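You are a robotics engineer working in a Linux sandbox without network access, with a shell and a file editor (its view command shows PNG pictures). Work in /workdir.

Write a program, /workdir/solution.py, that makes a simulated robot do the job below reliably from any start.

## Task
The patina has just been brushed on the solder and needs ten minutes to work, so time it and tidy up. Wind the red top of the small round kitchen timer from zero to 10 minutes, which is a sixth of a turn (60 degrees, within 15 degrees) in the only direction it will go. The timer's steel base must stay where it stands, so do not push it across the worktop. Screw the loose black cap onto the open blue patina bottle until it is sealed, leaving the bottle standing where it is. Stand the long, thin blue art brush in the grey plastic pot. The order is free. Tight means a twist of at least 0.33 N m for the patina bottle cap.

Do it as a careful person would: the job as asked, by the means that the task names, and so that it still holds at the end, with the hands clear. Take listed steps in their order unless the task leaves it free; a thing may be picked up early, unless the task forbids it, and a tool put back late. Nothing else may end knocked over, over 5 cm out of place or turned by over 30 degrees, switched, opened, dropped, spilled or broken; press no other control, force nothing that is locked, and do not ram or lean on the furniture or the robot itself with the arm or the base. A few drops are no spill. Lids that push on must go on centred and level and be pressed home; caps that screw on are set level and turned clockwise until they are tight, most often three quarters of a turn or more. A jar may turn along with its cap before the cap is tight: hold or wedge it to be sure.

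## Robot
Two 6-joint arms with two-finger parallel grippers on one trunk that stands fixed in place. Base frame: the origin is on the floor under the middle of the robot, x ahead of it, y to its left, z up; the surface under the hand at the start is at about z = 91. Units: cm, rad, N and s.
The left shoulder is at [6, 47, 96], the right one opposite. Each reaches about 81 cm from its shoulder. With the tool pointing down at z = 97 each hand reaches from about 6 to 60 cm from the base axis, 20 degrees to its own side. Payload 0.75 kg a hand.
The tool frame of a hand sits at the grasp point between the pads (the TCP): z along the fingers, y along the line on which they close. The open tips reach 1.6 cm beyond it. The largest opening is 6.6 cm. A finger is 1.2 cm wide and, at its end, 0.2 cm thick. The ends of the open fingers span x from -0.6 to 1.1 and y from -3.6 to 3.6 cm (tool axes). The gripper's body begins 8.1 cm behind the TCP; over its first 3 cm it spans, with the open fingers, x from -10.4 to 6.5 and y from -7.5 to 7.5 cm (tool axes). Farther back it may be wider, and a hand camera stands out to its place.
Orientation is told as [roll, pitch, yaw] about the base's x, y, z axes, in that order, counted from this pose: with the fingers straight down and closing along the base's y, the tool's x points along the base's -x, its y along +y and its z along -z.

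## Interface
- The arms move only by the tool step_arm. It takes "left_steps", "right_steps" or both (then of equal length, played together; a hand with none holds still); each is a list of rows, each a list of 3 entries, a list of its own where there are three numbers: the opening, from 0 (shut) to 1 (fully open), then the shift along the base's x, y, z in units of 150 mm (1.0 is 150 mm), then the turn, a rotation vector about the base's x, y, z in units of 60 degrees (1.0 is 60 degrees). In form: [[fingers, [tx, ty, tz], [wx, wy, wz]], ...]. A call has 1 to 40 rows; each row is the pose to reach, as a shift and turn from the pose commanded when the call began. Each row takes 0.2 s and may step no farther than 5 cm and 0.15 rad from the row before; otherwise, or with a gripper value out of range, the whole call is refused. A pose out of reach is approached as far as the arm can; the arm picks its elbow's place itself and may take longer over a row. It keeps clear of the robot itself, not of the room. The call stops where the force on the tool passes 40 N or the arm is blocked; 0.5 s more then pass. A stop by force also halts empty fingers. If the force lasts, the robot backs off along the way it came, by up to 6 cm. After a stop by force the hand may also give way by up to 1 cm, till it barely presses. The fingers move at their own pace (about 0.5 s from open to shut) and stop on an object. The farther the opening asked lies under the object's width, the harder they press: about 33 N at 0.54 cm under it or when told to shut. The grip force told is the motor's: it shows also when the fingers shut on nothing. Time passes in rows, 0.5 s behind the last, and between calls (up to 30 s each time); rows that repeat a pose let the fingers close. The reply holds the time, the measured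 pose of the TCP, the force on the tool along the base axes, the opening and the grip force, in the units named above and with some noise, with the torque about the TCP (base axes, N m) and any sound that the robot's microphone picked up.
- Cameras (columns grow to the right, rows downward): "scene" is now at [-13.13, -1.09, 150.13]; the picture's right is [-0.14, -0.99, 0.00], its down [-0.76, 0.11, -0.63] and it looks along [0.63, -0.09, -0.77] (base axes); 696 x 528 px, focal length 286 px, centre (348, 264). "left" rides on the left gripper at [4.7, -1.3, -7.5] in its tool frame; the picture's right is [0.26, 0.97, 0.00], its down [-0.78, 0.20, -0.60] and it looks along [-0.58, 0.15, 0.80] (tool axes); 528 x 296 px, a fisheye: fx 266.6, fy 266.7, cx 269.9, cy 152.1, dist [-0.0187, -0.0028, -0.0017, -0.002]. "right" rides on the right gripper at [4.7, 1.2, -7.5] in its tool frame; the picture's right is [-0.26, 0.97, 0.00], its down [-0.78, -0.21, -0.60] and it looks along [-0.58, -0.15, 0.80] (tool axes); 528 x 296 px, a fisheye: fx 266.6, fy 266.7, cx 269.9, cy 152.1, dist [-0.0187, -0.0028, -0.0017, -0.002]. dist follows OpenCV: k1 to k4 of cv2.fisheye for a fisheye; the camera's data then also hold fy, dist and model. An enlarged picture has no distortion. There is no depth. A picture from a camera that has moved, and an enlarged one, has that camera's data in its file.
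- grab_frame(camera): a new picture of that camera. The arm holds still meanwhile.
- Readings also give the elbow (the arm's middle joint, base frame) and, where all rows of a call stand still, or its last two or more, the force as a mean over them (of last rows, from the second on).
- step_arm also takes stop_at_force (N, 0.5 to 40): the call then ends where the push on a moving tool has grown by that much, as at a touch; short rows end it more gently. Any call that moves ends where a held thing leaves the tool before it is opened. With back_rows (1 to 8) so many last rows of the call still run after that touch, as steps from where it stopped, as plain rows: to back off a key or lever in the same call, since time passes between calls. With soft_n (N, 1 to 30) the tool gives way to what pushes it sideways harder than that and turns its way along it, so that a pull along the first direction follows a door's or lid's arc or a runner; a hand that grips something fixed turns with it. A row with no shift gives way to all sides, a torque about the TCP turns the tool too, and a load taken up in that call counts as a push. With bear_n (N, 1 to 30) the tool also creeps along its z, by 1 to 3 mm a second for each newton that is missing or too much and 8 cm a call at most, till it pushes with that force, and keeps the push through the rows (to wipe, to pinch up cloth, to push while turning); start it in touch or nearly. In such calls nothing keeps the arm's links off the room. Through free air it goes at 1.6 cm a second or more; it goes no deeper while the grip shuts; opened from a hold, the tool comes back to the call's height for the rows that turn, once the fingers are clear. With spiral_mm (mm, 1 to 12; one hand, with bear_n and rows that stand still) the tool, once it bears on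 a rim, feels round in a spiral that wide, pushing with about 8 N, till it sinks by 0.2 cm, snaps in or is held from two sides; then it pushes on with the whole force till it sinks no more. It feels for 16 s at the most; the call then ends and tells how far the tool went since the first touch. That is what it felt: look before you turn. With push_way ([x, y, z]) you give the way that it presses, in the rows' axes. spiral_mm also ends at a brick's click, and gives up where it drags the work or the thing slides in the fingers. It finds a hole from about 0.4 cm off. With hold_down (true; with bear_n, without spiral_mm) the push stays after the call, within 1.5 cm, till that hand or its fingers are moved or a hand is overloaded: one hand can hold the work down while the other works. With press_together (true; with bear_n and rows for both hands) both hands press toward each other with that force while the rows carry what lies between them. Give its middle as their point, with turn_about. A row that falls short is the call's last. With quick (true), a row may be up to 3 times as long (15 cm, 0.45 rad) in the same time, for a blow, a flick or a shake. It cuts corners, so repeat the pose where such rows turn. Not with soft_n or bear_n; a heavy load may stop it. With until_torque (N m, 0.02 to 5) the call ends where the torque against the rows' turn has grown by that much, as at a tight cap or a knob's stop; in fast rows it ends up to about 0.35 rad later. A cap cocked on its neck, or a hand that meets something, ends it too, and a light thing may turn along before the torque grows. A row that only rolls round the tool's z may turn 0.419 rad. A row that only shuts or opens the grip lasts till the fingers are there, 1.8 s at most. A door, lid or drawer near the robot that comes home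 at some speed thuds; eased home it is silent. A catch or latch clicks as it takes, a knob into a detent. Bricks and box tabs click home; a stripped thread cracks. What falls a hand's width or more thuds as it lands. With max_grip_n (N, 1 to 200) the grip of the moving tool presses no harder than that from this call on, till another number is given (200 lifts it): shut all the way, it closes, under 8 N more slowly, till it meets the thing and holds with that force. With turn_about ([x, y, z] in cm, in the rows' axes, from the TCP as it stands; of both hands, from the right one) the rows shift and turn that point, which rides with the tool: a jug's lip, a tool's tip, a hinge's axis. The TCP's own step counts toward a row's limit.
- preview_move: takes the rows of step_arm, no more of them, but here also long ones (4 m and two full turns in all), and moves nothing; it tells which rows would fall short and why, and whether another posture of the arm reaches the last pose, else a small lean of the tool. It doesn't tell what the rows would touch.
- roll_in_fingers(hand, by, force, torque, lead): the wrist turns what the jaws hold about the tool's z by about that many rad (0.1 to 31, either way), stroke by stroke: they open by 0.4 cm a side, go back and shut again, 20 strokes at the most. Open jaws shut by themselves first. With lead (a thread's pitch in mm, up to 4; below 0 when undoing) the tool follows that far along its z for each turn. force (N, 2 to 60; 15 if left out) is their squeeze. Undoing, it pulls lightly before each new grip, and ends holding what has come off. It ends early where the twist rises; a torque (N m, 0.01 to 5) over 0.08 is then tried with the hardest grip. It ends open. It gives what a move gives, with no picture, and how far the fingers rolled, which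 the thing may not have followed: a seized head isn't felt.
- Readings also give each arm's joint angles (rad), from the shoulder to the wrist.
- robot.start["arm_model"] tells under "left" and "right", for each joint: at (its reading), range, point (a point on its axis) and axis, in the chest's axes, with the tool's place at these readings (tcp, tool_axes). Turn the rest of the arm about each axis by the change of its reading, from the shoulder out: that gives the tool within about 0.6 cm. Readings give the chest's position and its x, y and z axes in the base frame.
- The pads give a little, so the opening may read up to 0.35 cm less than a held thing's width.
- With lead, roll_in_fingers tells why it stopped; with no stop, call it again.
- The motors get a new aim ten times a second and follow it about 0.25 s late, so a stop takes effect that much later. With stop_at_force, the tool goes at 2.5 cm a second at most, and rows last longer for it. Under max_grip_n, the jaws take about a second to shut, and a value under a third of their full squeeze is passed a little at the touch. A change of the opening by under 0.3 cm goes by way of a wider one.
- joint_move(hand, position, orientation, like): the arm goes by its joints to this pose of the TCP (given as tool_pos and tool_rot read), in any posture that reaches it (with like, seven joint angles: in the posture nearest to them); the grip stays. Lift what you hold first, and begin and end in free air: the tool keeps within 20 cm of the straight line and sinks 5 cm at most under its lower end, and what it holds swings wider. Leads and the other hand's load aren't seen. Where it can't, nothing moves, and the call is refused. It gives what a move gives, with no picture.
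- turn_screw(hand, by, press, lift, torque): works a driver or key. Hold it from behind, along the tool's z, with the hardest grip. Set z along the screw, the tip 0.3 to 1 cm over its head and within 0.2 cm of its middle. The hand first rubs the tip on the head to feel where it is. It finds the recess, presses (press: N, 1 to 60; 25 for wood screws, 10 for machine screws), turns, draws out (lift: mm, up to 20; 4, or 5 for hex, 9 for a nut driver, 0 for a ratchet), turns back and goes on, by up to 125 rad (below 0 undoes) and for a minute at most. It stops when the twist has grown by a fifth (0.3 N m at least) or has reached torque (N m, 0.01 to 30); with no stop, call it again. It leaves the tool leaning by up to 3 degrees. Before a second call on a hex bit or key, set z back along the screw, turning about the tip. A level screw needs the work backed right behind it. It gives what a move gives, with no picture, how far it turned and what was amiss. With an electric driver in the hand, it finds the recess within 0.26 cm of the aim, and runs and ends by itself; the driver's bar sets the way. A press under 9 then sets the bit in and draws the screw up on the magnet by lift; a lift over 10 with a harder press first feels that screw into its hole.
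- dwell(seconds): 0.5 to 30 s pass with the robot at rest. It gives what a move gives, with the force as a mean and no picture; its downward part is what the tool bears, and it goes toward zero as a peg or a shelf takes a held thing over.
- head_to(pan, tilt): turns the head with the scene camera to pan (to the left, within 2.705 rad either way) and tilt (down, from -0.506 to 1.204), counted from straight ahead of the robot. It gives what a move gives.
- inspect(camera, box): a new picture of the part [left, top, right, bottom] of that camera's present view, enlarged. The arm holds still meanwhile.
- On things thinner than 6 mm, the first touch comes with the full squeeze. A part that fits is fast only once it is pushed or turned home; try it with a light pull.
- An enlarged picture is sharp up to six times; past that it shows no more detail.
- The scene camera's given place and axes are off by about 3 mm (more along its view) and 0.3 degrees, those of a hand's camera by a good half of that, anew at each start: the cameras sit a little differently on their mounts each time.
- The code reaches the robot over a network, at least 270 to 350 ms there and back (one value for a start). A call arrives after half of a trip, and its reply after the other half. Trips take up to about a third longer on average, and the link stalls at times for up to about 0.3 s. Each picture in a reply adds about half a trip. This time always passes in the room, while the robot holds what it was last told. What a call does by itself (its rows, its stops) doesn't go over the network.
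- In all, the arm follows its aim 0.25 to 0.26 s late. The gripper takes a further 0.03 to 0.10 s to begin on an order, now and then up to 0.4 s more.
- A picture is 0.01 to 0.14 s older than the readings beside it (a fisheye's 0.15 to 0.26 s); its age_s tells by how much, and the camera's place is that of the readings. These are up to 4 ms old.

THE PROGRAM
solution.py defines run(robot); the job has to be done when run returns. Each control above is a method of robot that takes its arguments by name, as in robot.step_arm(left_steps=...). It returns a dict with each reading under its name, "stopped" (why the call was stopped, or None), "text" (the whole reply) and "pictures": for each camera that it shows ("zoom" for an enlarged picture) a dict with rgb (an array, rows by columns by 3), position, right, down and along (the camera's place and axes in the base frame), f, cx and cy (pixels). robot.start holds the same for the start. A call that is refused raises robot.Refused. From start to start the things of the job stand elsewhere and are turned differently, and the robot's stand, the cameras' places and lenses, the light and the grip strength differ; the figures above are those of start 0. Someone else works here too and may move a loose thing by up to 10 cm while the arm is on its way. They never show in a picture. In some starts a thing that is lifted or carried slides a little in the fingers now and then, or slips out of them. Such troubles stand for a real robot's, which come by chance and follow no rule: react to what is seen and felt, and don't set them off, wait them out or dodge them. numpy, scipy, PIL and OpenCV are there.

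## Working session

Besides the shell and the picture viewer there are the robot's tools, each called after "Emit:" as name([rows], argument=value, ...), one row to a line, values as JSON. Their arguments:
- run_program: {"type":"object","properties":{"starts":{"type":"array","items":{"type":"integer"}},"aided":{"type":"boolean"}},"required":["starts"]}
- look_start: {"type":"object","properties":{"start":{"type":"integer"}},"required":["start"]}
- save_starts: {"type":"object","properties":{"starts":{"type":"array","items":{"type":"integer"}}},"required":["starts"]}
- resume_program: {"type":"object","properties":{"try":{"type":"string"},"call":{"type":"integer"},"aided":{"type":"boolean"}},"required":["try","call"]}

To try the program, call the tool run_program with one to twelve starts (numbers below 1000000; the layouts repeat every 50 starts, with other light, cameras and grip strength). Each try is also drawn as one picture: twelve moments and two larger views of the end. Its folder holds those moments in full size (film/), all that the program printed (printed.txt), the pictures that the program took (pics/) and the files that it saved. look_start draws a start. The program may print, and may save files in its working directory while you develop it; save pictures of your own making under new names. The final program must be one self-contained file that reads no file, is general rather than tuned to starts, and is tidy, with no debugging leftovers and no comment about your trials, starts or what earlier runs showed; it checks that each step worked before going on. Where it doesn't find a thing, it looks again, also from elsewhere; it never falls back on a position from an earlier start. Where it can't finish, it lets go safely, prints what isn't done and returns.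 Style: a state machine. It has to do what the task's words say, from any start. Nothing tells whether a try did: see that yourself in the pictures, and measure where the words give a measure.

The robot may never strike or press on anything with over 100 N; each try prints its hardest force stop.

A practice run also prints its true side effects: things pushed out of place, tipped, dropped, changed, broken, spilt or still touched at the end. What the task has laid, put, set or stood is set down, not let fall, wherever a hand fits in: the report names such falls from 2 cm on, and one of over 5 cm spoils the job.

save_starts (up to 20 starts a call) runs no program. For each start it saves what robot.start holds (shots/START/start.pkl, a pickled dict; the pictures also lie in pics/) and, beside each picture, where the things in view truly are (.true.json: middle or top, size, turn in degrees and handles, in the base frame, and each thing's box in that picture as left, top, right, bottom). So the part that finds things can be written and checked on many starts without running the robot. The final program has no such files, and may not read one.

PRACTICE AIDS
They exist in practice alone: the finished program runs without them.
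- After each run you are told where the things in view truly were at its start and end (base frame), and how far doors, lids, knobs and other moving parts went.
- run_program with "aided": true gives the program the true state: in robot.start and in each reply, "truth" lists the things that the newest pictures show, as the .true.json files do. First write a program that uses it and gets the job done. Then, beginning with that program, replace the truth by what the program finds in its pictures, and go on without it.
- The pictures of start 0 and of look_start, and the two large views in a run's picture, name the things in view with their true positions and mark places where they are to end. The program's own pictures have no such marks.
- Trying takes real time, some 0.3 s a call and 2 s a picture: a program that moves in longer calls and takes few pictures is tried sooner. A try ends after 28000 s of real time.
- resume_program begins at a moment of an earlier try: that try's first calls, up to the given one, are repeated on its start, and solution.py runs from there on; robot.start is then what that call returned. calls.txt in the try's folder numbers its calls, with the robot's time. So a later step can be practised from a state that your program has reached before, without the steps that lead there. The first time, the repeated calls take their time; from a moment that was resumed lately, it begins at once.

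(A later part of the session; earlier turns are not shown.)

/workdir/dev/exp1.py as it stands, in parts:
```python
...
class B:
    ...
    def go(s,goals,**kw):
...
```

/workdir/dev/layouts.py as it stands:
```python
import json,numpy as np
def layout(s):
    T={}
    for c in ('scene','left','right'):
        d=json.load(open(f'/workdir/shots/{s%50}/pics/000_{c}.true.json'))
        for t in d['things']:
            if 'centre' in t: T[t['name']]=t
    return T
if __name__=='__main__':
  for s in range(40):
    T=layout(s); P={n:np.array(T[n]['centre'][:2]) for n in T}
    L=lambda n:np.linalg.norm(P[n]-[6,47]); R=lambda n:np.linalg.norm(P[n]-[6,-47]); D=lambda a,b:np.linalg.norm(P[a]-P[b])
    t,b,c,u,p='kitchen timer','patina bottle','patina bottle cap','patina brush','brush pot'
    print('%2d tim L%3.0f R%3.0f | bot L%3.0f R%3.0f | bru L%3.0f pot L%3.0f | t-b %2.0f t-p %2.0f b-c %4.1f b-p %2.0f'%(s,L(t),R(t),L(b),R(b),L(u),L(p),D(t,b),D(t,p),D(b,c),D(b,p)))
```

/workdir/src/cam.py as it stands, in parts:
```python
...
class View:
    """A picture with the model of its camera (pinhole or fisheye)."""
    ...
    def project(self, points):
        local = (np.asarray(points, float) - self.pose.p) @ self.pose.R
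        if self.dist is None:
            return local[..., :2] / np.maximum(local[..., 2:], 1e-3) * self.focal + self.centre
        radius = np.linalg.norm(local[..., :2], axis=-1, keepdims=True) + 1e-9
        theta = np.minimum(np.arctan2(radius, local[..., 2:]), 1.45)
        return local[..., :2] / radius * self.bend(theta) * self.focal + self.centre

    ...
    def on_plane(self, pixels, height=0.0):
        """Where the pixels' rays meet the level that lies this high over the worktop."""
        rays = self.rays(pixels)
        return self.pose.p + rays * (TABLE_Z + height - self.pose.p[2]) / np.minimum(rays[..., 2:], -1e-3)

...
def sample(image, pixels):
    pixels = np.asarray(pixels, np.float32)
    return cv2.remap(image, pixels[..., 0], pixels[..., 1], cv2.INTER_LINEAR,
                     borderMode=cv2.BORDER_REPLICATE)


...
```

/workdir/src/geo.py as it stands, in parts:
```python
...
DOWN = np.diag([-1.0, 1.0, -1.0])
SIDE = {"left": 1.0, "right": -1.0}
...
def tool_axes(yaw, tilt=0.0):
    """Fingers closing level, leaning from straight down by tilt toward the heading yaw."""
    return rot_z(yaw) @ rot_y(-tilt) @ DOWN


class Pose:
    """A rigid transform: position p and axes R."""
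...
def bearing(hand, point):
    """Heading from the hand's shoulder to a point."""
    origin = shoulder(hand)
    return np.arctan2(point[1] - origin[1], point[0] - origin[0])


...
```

View /workdir/pics/m1.png

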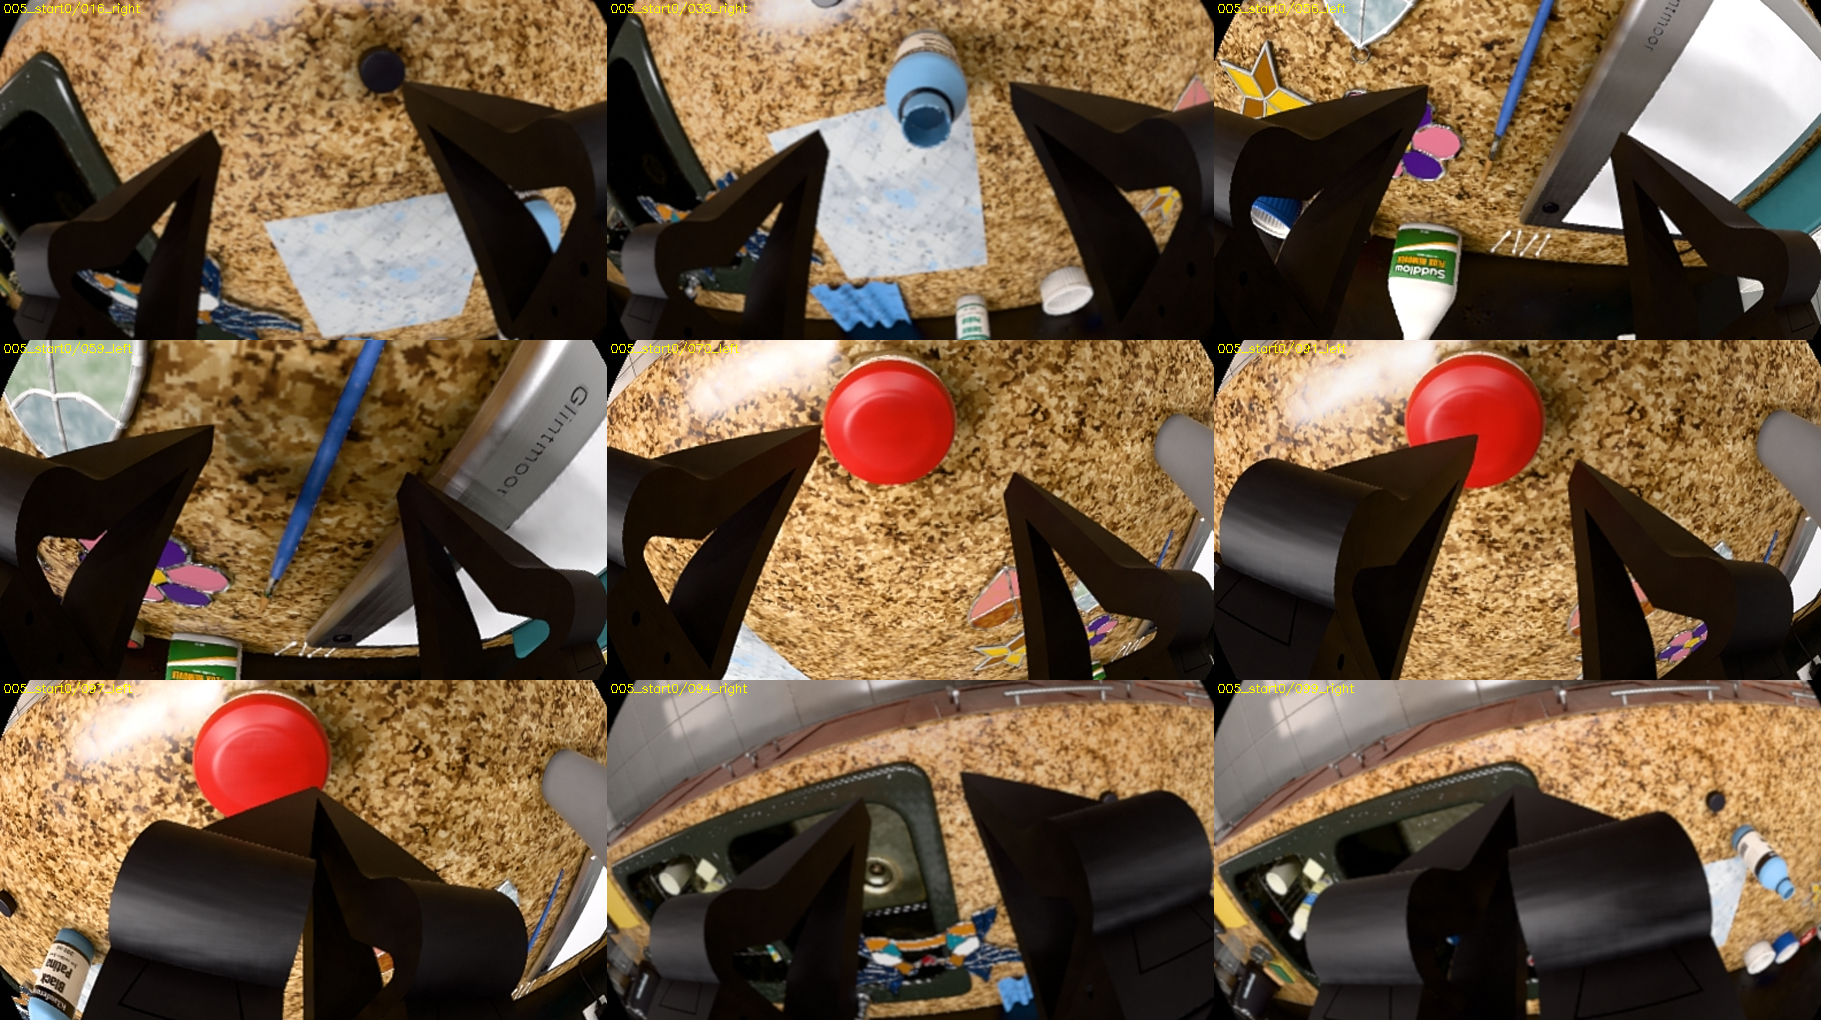

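```bash
cd /workdir; cat > dev/util.py <<'E'
import sys,pickle,time,json,glob,os
sys.path.insert(0,'/workdir/src'); sys.path.insert(0,'/workdir/dev')
from cam import *
np.set_printoptions(precision=2,suppress=True,linewidth=200,floatmode='fixed',sign=' ')
def load(path):
    p=json.load(open(path[:-4]+'.json')); p['rgb']=cv2.imread(path)[...,::-1]; return View(p)
def circ(xy,r,h,n=72):
    a=np.linspace(0,2*np.pi,n); return np.c_[xy[0]+r*np.cos(a),xy[1]+r*np.sin(a),np.full(n,91+h)]
def draw(v,curves,k=1,col=(0,255,0),crop=None):
    im=cv2.resize(v.rgb[...,::-1],None,fx=k,fy=k,interpolation=cv2.INTER_CUBIC); A=[]
    for c in curves:
        px=(v.project(c)+.5)*k-.5; A.append(px)
        for p in px: cv2.circle(im,tuple(np.round(np.clip(p,-1e4,1e4)*16).astype(int).tolist()),10,col,-1,cv2.LINE_AA,4)
    if crop:
        A=np.concatenate(A); lo=np.maximum(A.min(0)-crop,0).astype(int); hi=(A.max(0)+crop).astype(int); im=im[lo[1]:hi[1],lo[0]:hi[0]]
    return im
def mont(ims,cols,out='/workdir/pics/m1.png'):
    h=max(i.shape[0] for i in ims); w=max(i.shape[1] for i in ims); rows=(len(ims)+cols-1)//cols
    M=np.zeros((rows*h,cols*w,3),np.uint8)
    for k,i in enumerate(ims):
        if i.ndim==2: i=np.dstack([i]*3)
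        r,c=divmod(k,cols); M[r*h:r*h+i.shape[0],c*w:c*w+i.shape[1]]=i
    cv2.imwrite(out,M)
E
cat > dev/t_prof.py <<'E'
from util import *
P='/workdir/runs/004_start0/pics/'
t,b,c,u,p=[load(P+f'{i:03d}_zoom.png') for i in (8,9,10,11,12)]
# ray-to-axis profile from a mask
def profile(v,mask,xy,hs,rmax):
    out=[]
    for h in hs:
        r=0
        for r in np.arange(rmax,0,-0.02):
            m=sample(mask,v.project(circ(xy,r,h,180))[None])[0]
            if (m>127).mean()>0.985: break
        out.append((round(float(h),2),round(float(r),2)))
    return out
def fitc(v,pts,h,x0):
    Q=v.on_plane(pts,h)[:,:2]
    f=least_squares(lambda x:np.linalg.norm(Q-x[:2],axis=1)-x[2],x0,loss='soft_l1',f_scale=.02); return f.x
r=c.rgb.astype(int); m=((r[...,0]<75)&(r[...,0]-r[...,2]<22)).astype(np.uint8)*255
m=cv2.morphologyEx(m,cv2.MORPH_OPEN,np.ones((7,7)));
cn=max(cv2.findContours(m,0,1)[0],key=len)[:,0].astype(float)
def res(x):
    hull=cv2.convexHull(c.project(np.r_[circ(x,x[2],0,200),circ(x,x[2],x[3],200)]).astype(np.float32))
    return [cv2.pointPolygonTest(hull,tuple(q),True) for q in cn]
f=least_squares(res,[42,-30,1.55,1.6],diff_step=1e-3,loss='soft_l1'); print('cap',f.x); off=f.x[:2]-[42,-30]
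r=b.rgb.astype(int); mb=((r[...,2]-r[...,0]>30)|(r.max(2)<70)).astype(np.uint8)*255
bx=np.array([50.2,-22.7])+off
ims=[draw(c,[circ(f.x,1.55,0),circ(f.x,1.55,1.6)],3,crop=40),
 draw(b,[circ(bx,r,h) for r,h in ((2.6,.3),(2.6,10.5),(1.25,14.8),(1.55,12.9))],2.5,crop=40),
 draw(t,[circ(np.array([36.9,5])+off,r,h) for r,h in ((3.1,.3),(3.1,3.4),(3.1,4.9),(2,6.2))],2.5,crop=40),
 draw(p,[circ(np.array([44.2,29.3])+off,r,h) for r,h in ((2.7,0),(3.6,10))],1.8,crop=40)]
mont(ims,4)
E
cd dev; python3 t_prof.py
```

```text
cap [ 43.78 -31.26   1.50  -0.00]
```

View /workdir/pics/m1.png

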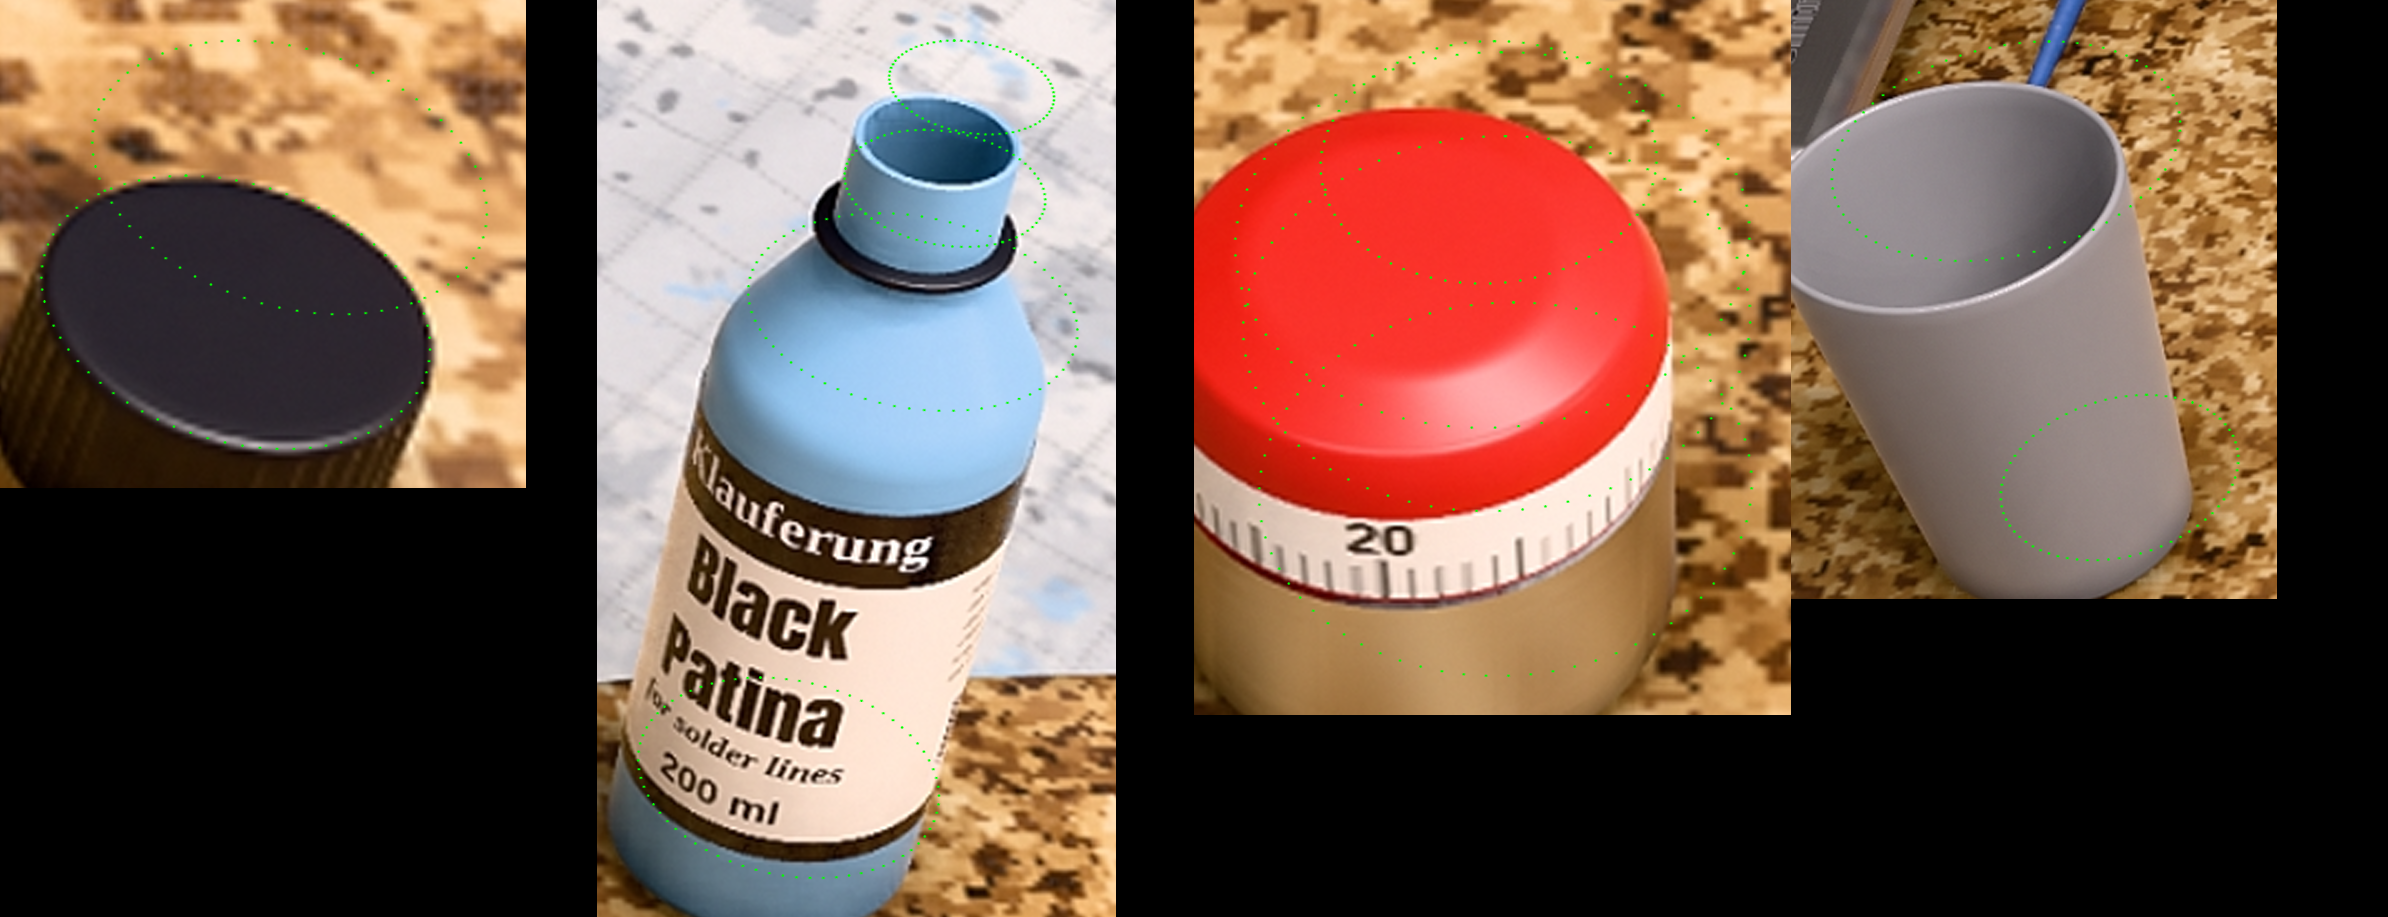

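```bash
cd /workdir; cat > dev/exp3.py <<'E'
import sys,pickle,os
sys.path.insert(0,'/workdir/dev')
from util import *
from layouts import layout
from exp1 import B
def run(robot):
    start=int(os.getcwd().split('start')[-1]); T=layout(start)
    so=sys.stdout; sys.stdout=open('log.txt','w')
    b=B(robot); D={'map':[],'hand':[],'zoom':{},'truth':T,'start':robot.start}
    b.go({h:Pose([25,55*SIDE[h],120],DOWN) for h in SIDE})
    robot.head_to(pan=0,tilt=0.8)
    p=robot.grab_frame(camera='scene')['pictures']['scene']; D['scene']=p; V=View(p)
    def zoom(P,w):
        u,v=V.project(P)
        return robot.inspect(camera='scene',box=[int(u-w),int(v-w*.75),int(u+w),int(v+w*.75)])['pictures']['zoom']
    for P in ([42,30,91],[42,0,91],[42,-28,91],[68,33,91]): D['map'].append(zoom(P,p['f']*.28))
    for n in ('kitchen timer','patina bottle','patina bottle cap','patina brush','brush pot'): D['zoom'][n]=zoom(T[n]['centre'],56)
    def look(h,tag):
        f=robot.grab_frame(camera=h)
        z=robot.inspect(camera=h,box=[150,10,390,250])['pictures']['zoom']
        D['hand'].append((h,tag,f['pictures'][h],z))
    for h,n,z,tilt in (('right','patina bottle',110,.5),('left','patina brush',106,.35),('left','brush pot',112,0),(None,'kitchen timer',109,.6)):
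        c=T[n]['centre']; h=h or ('left' if c[1]>0 else 'right')
        b.go({h:Pose([c[0],c[1],z+4],tool_axes(bearing(h,c),tilt))})
        b.go({h:Pose([c[0],c[1],z],tool_axes(bearing(h,c),tilt))}); look(h,n)
        if n!='patina brush': b.go({h:Pose([25,55*SIDE[h],120],DOWN)})
    if start==101:
        b.go({'right':Pose([30,-15,112],tool_axes(np.pi/2-.3,0))}); D['side']=[zoom([30,-15,122],130)]
        print(robot.preview_move(right_steps=[[1,[0,0,0],[0,0,0]],[1,[2,0,0],[0,0,0]]]))
        b.go({'right':Pose([30,0,125],tool_axes(np.pi/2,1.2))}); D['side'].append(zoom([30,-8,127],130))
    pickle.dump(D,open('data3.pkl','wb')); sys.stdout.close(); sys.stdout=so
E
cp dev/exp3.py solution.py
```

```text
(no output)
```

Emit:
run_program(starts=[101,105,107,112,126,134,122,117])

```text
start 101: the program ran to its end; ended at 48 s after 36 calls; force stops 0; side effects: none; picture: runs/007_start101/film.png
truly, at the start (base frame, cm): timer dial middle [43.3, 1.8, 95.8], turned to 0.0 degrees (shut 0.0, open 355.0); patina bottle middle [30.4, -15.2, 98.4], turned 90.0 degrees; patina brush middle [56.1, 40.3, 91.5], turned 178.0 degrees; brush pot top [33.9, 34.5, 91.4], turned 90.0 degrees; kitchen timer middle [43.3, 1.8, 92.7], turned -168.0 degrees; brush pot middle [33.9, 34.5, 96.0], turned 90.0 degrees; patina bottle cap middle [37.0, -25.0, 91.8], turned -90.0 degrees; heart suncatcher middle [54.3, 17.0, 91.2], turned -82.0 degrees; leaf suncatcher middle [56.9, 28.5, 91.2], turned -96.0 degrees; supply unit drawer middle [46.4, 13.0, 78.8], slid to 0.0 (shut 0.0, open 47.5); bluebird suncatcher middle [66.3, -58.2, 92.3], turned -88.0 degrees
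truly, at the end (base frame, cm): timer dial middle [43.3, 1.8, 95.8], turned to 0.0 degrees (shut 0.0, open 355.0); patina bottle middle [30.4, -15.2, 98.4], turned 90.0 degrees; patina brush middle [56.1, 40.3, 91.5], turned 178.0 degrees; brush pot top [33.9, 34.5, 91.4], turned 90.0 degrees; kitchen timer middle [43.3, 1.8, 92.7], turned -168.0 degrees; brush pot middle [33.9, 34.5, 96.0], turned 90.0 degrees; grinder switch middle [50.9, 74.4, 95.7], turned to -7.0 degrees (shut -7.0, open 7.0); patina bottle cap middle [37.0, -25.0, 91.8], turned -90.0 degrees; heart suncatcher middle [54.3, 17.0, 91.2], turned -82.0 degrees
truly, parts that move: timer dial turns from 0 (shut) to 355 (open) degrees: 0 at the start, 0 to 0 on the way, 0 at the end; supply unit drawer slides from 0 (shut) to 475 (open) mm: 0 at the start, 0 to 0 on the way, 0 at the end; grinder switch turns from -7 (shut) to 7 (open) degrees: -7 at the start, -7 to -7 on the way, -7 at the end; towel unit drawer slides from 0 (shut) to 475 (open) mm: 0 at the start, 0 to 0 on the way, 0 at the end; light box power button slides from 0 (shut) to 2 (open) mm: -0 at the start, -0 to -0 on the way, -0 at the end; spray trigger turns from 0 (shut) to 20 (open) degrees: -0 at the start, -0 to -0 on the way, -0 at the end

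start 105: the program ran to its end; ended at 44 s after 31 calls; force stops 0; side effects: none; picture: runs/007_start105/film.png
truly, at the start (base frame, cm): timer dial middle [27.6, 5.9, 95.8], turned to 0.0 degrees (shut 0.0, open 355.0); patina bottle middle [49.5, -6.8, 98.4], turned -45.0 degrees; patina brush middle [63.0, 38.5, 91.5], turned -2.0 degrees; brush pot top [41.8, 21.0, 91.4], turned -50.0 degrees; kitchen timer middle [27.6, 5.9, 92.7], turned 24.0 degrees; brush pot middle [41.8, 21.0, 96.0], turned -50.0 degrees; patina bottle cap middle [37.0, -25.0, 91.8], turned -90.0 degrees; heart suncatcher middle [54.3, 17.0, 91.2], turned -82.0 degrees; leaf suncatcher middle [56.9, 28.4, 91.2], turned -96.0 degrees; supply unit drawer middle [46.4, 13.0, 78.8], slid to 0.0 (shut 0.0, open 47.5)
truly, at the end (base frame, cm): timer dial middle [27.6, 5.9, 95.8], turned to 0.0 degrees (shut 0.0, open 355.0); patina bottle middle [49.5, -6.8, 98.4], turned -45.0 degrees; patina brush middle [63.0, 38.5, 91.5], turned -2.0 degrees; brush pot top [41.8, 21.0, 91.4], turned -50.0 degrees; kitchen timer middle [27.6, 5.9, 92.7], turned 24.0 degrees; grinder switch middle [50.9, 74.4, 95.7], turned to -7.0 degrees (shut -7.0, open 7.0); brush pot middle [41.8, 21.0, 96.0], turned -50.0 degrees
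truly, parts that move: timer dial turns from 0 (shut) to 355 (open) degrees: 0 at the start, 0 to 0 on the way, 0 at the end; supply unit drawer slides from 0 (shut) to 475 (open) mm: 0 at the start, 0 to 0 on the way, 0 at the end; grinder switch turns from -7 (shut) to 7 (open) degrees: -7 at the start, -7 to -7 on the way, -7 at the end; towel unit drawer slides from 0 (shut) to 475 (open) mm: 0 at the start, 0 to 0 on the way, 0 at the end; light box power button slides from 0 (shut) to 2 (open) mm: -0 at the start, -0 to -0 on the way, -0 at the end; spray trigger turns from 0 (shut) to 20 (open) degrees: -0 at the start, -0 to -0 on the way, -0 at the end

start 107: the program ran to its end; ended at 43 s after 31 calls; force stops 0; side effects: none; picture: runs/007_start107/film.png
truly, at the start (base frame, cm): timer dial middle [41.6, 6.4, 95.8], turned to 0.0 degrees (shut 0.0, open 355.0); patina bottle middle [30.3, -19.4, 98.4], turned -127.0 degrees; patina brush middle [63.0, 43.5, 91.5], turned -2.0 degrees; brush pot top [31.6, 41.5, 91.4], turned 165.0 degrees; kitchen timer middle [41.6, 6.4, 92.7], turned 72.0 degrees; brush pot middle [31.6, 41.5, 96.0], turned 165.0 degrees; heart suncatcher middle [54.3, 22.0, 91.2], turned -82.0 degrees; patina bottle cap middle [37.0, -20.0, 91.8], turned -90.0 degrees; leaf suncatcher middle [56.9, 33.5, 91.2], turned -96.0 degrees; supply unit drawer middle [46.4, 18.0, 78.8], slid to 0.0 (shut 0.0, open 47.5); bluebird suncatcher middle [66.3, -53.2, 92.3], turned -88.0 degrees
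truly, at the end (base frame, cm): timer dial middle [41.6, 6.4, 95.8], turned to 0.0 degrees (shut 0.0, open 355.0); patina bottle middle [30.3, -19.4, 98.4], turned -127.0 degrees; patina brush middle [63.0, 43.5, 91.5], turned -2.0 degrees; brush pot top [31.6, 41.5, 91.4], turned 165.0 degrees; kitchen timer middle [41.6, 6.4, 92.7], turned 72.0 degrees; brush pot middle [31.6, 41.5, 96.0], turned 165.0 degrees; grinder switch middle [50.9, 79.4, 95.7], turned to -7.0 degrees (shut -7.0, open 7.0)
truly, parts that move: timer dial turns from 0 (shut) to 355 (open) degrees: 0 at the start, 0 to 0 on the way, 0 at the end; supply unit drawer slides from 0 (shut) to 475 (open) mm: 0 at the start, 0 to 0 on the way, 0 at the end; grinder switch turns from -7 (shut) to 7 (open) degrees: -7 at the start, -7 to -7 on the way, -7 at the end; towel unit drawer slides from 0 (shut) to 475 (open) mm: 0 at the start, 0 to 0 on the way, 0 at the end; light box power button slides from 0 (shut) to 2 (open) mm: -0 at the start, -0 to -0 on the way, -0 at the end; spray trigger turns from 0 (shut) to 20 (open) degrees: -0 at the start, -0 to -0 on the way, -0 at the end

start 112: the program ran to its end; ended at 41 s after 31 calls; force stops 0; side effects: none; picture: runs/007_start112/film.png
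truly, at the start (base frame, cm): timer dial middle [28.0, -12.9, 95.8], turned to 0.0 degrees (shut 0.0, open 355.0); patina bottle middle [27.9, -30.4, 98.4], turned -74.0 degrees; patina brush middle [63.0, 28.5, 91.5], turned -2.0 degrees; brush pot top [28.8, 24.8, 91.4], turned -63.0 degrees; kitchen timer middle [28.0, -12.9, 92.7], turned -128.0 degrees; patina bottle cap middle [37.0, -35.0, 91.8], turned -90.0 degrees; brush pot middle [28.8, 24.8, 96.0], turned -63.0 degrees; grinder switch middle [50.9, 64.4, 95.7], turned to -7.0 degrees (shut -7.0, open 7.0); blue glass with a burr middle [58.6, 71.5, 100.1], turned -80.0 degrees; top tool unit drawer middle [46.2, 53.0, 78.5], slid to 0.0 (shut 0.0, open 47.5); light box middle [64.5, 44.0, 92.1], turned 0.0 degrees; towel unit drawer middle [46.4, -37.0, 78.8], slid to 0.0 (shut 0.0, open 47.5)
truly, at the end (base frame, cm): timer dial middle [28.0, -12.9, 95.8], turned to 0.0 degrees (shut 0.0, open 355.0); patina bottle middle [27.9, -30.4, 98.4], turned -74.0 degrees; patina brush middle [63.0, 28.5, 91.5], turned -2.0 degrees; brush pot top [28.8, 24.8, 91.4], turned -63.0 degrees; kitchen timer middle [28.0, -12.9, 92.7], turned -128.0 degrees; patina bottle cap middle [37.0, -35.0, 91.8], turned -90.0 degrees; grinder switch middle [50.9, 64.4, 95.7], turned to -7.0 degrees (shut -7.0, open 7.0); brush pot middle [28.8, 24.8, 96.0], turned -63.0 degrees; blue glass with a burr middle [58.6, 71.5, 100.1], turned -80.0 degrees
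truly, parts that move: timer dial turns from 0 (shut) to 355 (open) degrees: 0 at the start, 0 to 0 on the way, 0 at the end; grinder switch turns from -7 (shut) to 7 (open) degrees: -7 at the start, -7 to -7 on the way, -7 at the end; top tool unit drawer slides from 0 (shut) to 475 (open) mm: 0 at the start, 0 to 0 on the way, 0 at the end; towel unit drawer slides from 0 (shut) to 475 (open) mm: 0 at the start, 0 to 0 on the way, 0 at the end; light box power button slides from 0 (shut) to 2 (open) mm: -0 at the start, -0 to -0 on the way, -0 at the end; spray trigger turns from 0 (shut) to 20 (open) degrees: -0 at the start, -0 to -0 on the way, -0 at the end; supply unit drawer slides from 0 (shut) to 475 (open) mm: 0 at the start, 0 to 0 on the way, 0 at the end

start 126: the program ran to its end; ended at 39 s after 31 calls; force stops 0; side effects: none; picture: runs/007_start126/film.png
truly, at the start (base frame, cm): timer dial middle [39.1, -16.5, 95.8], turned to 0.0 degrees (shut 0.0, open 355.0); patina bottle middle [45.5, -34.8, 98.4], turned 163.0 degrees; patina brush middle [63.0, 28.5, 91.5], turned -2.0 degrees; brush pot top [36.7, 17.9, 91.4], turned 72.0 degrees; kitchen timer middle [39.1, -16.5, 92.7], turned -80.0 degrees; patina bottle cap middle [37.0, -35.0, 91.8], turned -90.0 degrees; grinder switch middle [50.9, 64.4, 95.7], turned to -7.0 degrees (shut -7.0, open 7.0); brush pot middle [36.7, 17.9, 96.0], turned 72.0 degrees; blue glass with a burr middle [58.6, 71.5, 100.1], turned -80.0 degrees; top tool unit drawer middle [46.2, 53.0, 78.5], slid to 0.0 (shut 0.0, open 47.5); light box middle [64.5, 44.0, 92.1], turned 0.0 degrees; towel unit drawer middle [46.4, -37.0, 78.8], slid to 0.0 (shut 0.0, open 47.5)
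truly, at the end (base frame, cm): timer dial middle [39.1, -16.5, 95.8], turned to 0.0 degrees (shut 0.0, open 355.0); patina bottle middle [45.5, -34.8, 98.4], turned 163.0 degrees; patina brush middle [63.0, 28.5, 91.5], turned -2.0 degrees; brush pot top [36.7, 17.9, 91.4], turned 72.0 degrees; kitchen timer middle [39.1, -16.5, 92.7], turned -80.0 degrees; patina bottle cap middle [37.0, -35.0, 91.8], turned -90.0 degrees; grinder switch middle [50.9, 64.4, 95.7], turned to -7.0 degrees (shut -7.0, open 7.0); blue glass with a burr middle [58.6, 71.5, 100.1], turned -80.0 degrees
truly, parts that move: timer dial turns from 0 (shut) to 355 (open) degrees: 0 at the start, 0 to 0 on the way, 0 at the end; grinder switch turns from -7 (shut) to 7 (open) degrees: -7 at the start, -7 to -7 on the way, -7 at the end; top tool unit drawer slides from 0 (shut) to 475 (open) mm: 0 at the start, 0 to 0 on the way, 0 at the end; towel unit drawer slides from 0 (shut) to 475 (open) mm: 0 at the start, 0 to 0 on the way, 0 at the end; spray trigger turns from 0 (shut) to 20 (open) degrees: -0 at the start, -0 to -0 on the way, -0 at the end; light box power button slides from 0 (shut) to 2 (open) mm: -0 at the start, -0 to -0 on the way, -0 at the end; supply unit drawer slides from 0 (shut) to 475 (open) mm: 0 at the start, 0 to 0 on the way, 0 at the end

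start 134: the program ran to its end; ended at 41 s after 31 calls; force stops 0; side effects: none; picture: runs/007_start134/film.png
truly, at the start (base frame, cm): timer dial middle [56.7, -9.9, 95.8], turned to 0.0 degrees (shut 0.0, open 355.0); patina bottle middle [31.5, -38.6, 98.4], turned 54.0 degrees; patina brush middle [68.0, 23.5, 91.5], turned -2.0 degrees; brush pot top [38.1, 21.5, 91.4], turned 51.0 degrees; kitchen timer middle [56.7, -9.9, 92.7], turned -26.0 degrees; patina bottle cap middle [42.0, -40.0, 91.8], turned -90.0 degrees; brush pot middle [38.1, 21.5, 96.0], turned 51.0 degrees; grinder switch middle [55.9, 59.4, 95.7], turned to -7.0 degrees (shut -7.0, open 7.0); blue glass with a burr middle [63.6, 66.5, 100.1], turned -80.0 degrees
truly, at the end (base frame, cm): timer dial middle [56.7, -9.9, 95.8], turned to 0.0 degrees (shut 0.0, open 355.0); patina bottle middle [31.5, -38.6, 98.4], turned 54.0 degrees; patina brush middle [68.0, 23.5, 91.5], turned -2.0 degrees; brush pot top [38.1, 21.5, 91.4], turned 51.0 degrees; kitchen timer middle [56.7, -9.9, 92.7], turned -26.0 degrees; patina bottle cap middle [42.0, -40.0, 91.8], turned -90.0 degrees; grinder switch middle [55.9, 59.4, 95.7], turned to -7.0 degrees (shut -7.0, open 7.0); brush pot middle [38.1, 21.5, 96.0], turned 51.0 degrees
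truly, parts that move: timer dial turns from 0 (shut) to 355 (open) degrees: 0 at the start, 0 to 0 on the way, 0 at the end; grinder switch turns from -7 (shut) to 7 (open) degrees: -7 at the start, -7 to -7 on the way, -7 at the end; towel unit drawer slides from 0 (shut) to 475 (open) mm: 0 at the start, 0 to 0 on the way, 0 at the end; spray trigger turns from 0 (shut) to 20 (open) degrees: -0 at the start, -0 to -0 on the way, -0 at the end; top tool unit drawer slides from 0 (shut) to 475 (open) mm: 0 at the start, 0 to 0 on the way, 0 at the end; light box power button slides from 0 (shut) to 2 (open) mm: -0 at the start, -0 to -0 on the way, -0 at the end; supply unit drawer slides from 0 (shut) to 475 (open) mm: 0 at the start, 0 to 0 on the way, 0 at the end

start 122: the program ran to its end; ended at 43 s after 31 calls; force stops 0; side effects: none; picture: runs/007_start122/film.png
truly, at the start (base frame, cm): timer dial middle [37.9, 3.5, 95.8], turned to 0.0 degrees (shut 0.0, open 355.0); patina bottle middle [36.5, -3.8, 98.4], turned -177.0 degrees; patina brush middle [63.0, 38.5, 91.5], turned -2.0 degrees; brush pot top [36.9, 36.4, 91.4], turned 90.0 degrees; kitchen timer middle [37.9, 3.5, 92.7], turned -177.0 degrees; brush pot middle [36.9, 36.4, 96.0], turned 90.0 degrees; patina bottle cap middle [37.0, -25.0, 91.8], turned -90.0 degrees; heart suncatcher middle [54.3, 17.0, 91.2], turned -82.0 degrees; leaf suncatcher middle [56.9, 28.5, 91.2], turned -96.0 degrees; supply unit drawer middle [46.4, 13.0, 78.8], slid to 0.0 (shut 0.0, open 47.5); bluebird suncatcher middle [66.3, -58.2, 92.3], turned -88.0 degrees
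truly, at the end (base frame, cm): timer dial middle [37.9, 3.5, 95.8], turned to 0.0 degrees (shut 0.0, open 355.0); patina bottle middle [36.5, -3.8, 98.4], turned -177.0 degrees; patina brush middle [63.0, 38.5, 91.5], turned -2.0 degrees; brush pot top [36.9, 36.4, 91.4], turned 90.0 degrees; kitchen timer middle [37.9, 3.5, 92.7], turned -177.0 degrees; brush pot middle [36.9, 36.4, 96.0], turned 90.0 degrees; grinder switch middle [50.9, 74.4, 95.7], turned to -7.0 degrees (shut -7.0, open 7.0); patina bottle cap middle [37.0, -25.0, 91.8], turned -90.0 degrees
truly, parts that move: timer dial turns from 0 (shut) to 355 (open) degrees: 0 at the start, 0 to 0 on the way, 0 at the end; supply unit drawer slides from 0 (shut) to 475 (open) mm: 0 at the start, 0 to 0 on the way, 0 at the end; grinder switch turns from -7 (shut) to 7 (open) degrees: -7 at the start, -7 to -7 on the way, -7 at the end; towel unit drawer slides from 0 (shut) to 475 (open) mm: 0 at the start, 0 to 0 on the way, 0 at the end; light box power button slides from 0 (shut) to 2 (open) mm: -0 at the start, -0 to -0 on the way, -0 at the end; spray trigger turns from 0 (shut) to 20 (open) degrees: -0 at the start, -0 to -0 on the way, -0 at the end; top tool unit drawer slides from 0 (shut) to 475 (open) mm: 0 at the start, 0 to 0 on the way, 0 at the end

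start 117: the program ran to its end; ended at 43 s after 31 calls; force stops 0; side effects: none; picture: runs/007_start117/film.png
truly, at the start (base frame, cm): timer dial middle [26.8, -4.8, 95.8], turned to 0.0 degrees (shut 0.0, open 355.0); patina bottle middle [30.3, -22.2, 98.4], turned -133.0 degrees; patina brush middle [65.2, 40.5, 91.5], turned -180.0 degrees; brush pot top [34.4, 33.8, 91.4], turned 162.0 degrees; kitchen timer middle [26.8, -4.8, 92.7], turned -71.0 degrees; patina bottle cap middle [37.0, -25.0, 91.8], turned -90.0 degrees; brush pot middle [34.4, 33.8, 96.0], turned 162.0 degrees; heart suncatcher middle [54.3, 17.0, 91.2], turned -82.0 degrees; supply unit drawer middle [46.4, 13.0, 78.8], slid to 0.0 (shut 0.0, open 47.5); leaf suncatcher middle [56.9, 28.5, 91.2], turned -96.0 degrees
truly, at the end (base frame, cm): timer dial middle [26.8, -4.8, 95.8], turned to 0.0 degrees (shut 0.0, open 355.0); patina bottle middle [30.3, -22.2, 98.4], turned -133.0 degrees; patina brush middle [65.2, 40.5, 91.5], turned -180.0 degrees; brush pot top [34.4, 33.8, 91.4], turned 162.0 degrees; kitchen timer middle [26.8, -4.8, 92.7], turned -71.0 degrees; brush pot middle [34.4, 33.8, 96.0], turned 162.0 degrees; grinder switch middle [50.9, 74.4, 95.7], turned to -7.0 degrees (shut -7.0, open 7.0); patina bottle cap middle [37.0, -25.0, 91.8], turned -90.0 degrees
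truly, parts that move: timer dial turns from 0 (shut) to 355 (open) degrees: 0 at the start, 0 to 0 on the way, 0 at the end; supply unit drawer slides from 0 (shut) to 475 (open) mm: 0 at the start, 0 to 0 on the way, 0 at the end; grinder switch turns from -7 (shut) to 7 (open) degrees: -7 at the start, -7 to -7 on the way, -7 at the end; towel unit drawer slides from 0 (shut) to 475 (open) mm: 0 at the start, 0 to 0 on the way, 0 at the end; light box power button slides from 0 (shut) to 2 (open) mm: -0 at the start, -0 to -0 on the way, -0 at the end; spray trigger turns from 0 (shut) to 20 (open) degrees: -0 at the start, -0 to -0 on the way, -0 at the end
```

```bash
cd /workdir/dev; tail -2 ../runs/007_start101/log.txt | head -1; cat > t.py <<'E'
from util import *
D=pickle.load(open('../runs/007_start101/data3.pkl','rb'))
mont([p['rgb'][...,::-1] for p in D['side']],2,'/workdir/pics/m2.png')
ims=[]
for f in sorted(glob.glob('../runs/007*/data3.pkl')):
    D=pickle.load(open(f,'rb'))
    ims.append(np.concatenate([p['rgb'][264-h:264+h,228:468,::-1] for p,h in zip(D['zoom'].values(),(110,190,60,130,130))],0))
mont(ims,8)
E
python3 t.py
```

```text
{'stopped': None, 'text': 'right hand would fall short: row 2 (row 2: joint 5 at its end (1 is at the shoulder); short by 17.2 cm and 0.0 rad; no clear posture reaches the last pose from here)', 'right hand would fall short': 'row 2 (row 2: joint 5 at its end (1 is at the shoulder); short by 17.2 cm and 0.0 rad; no clear posture reaches the last pose from here)', 'pictures': {}}
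```

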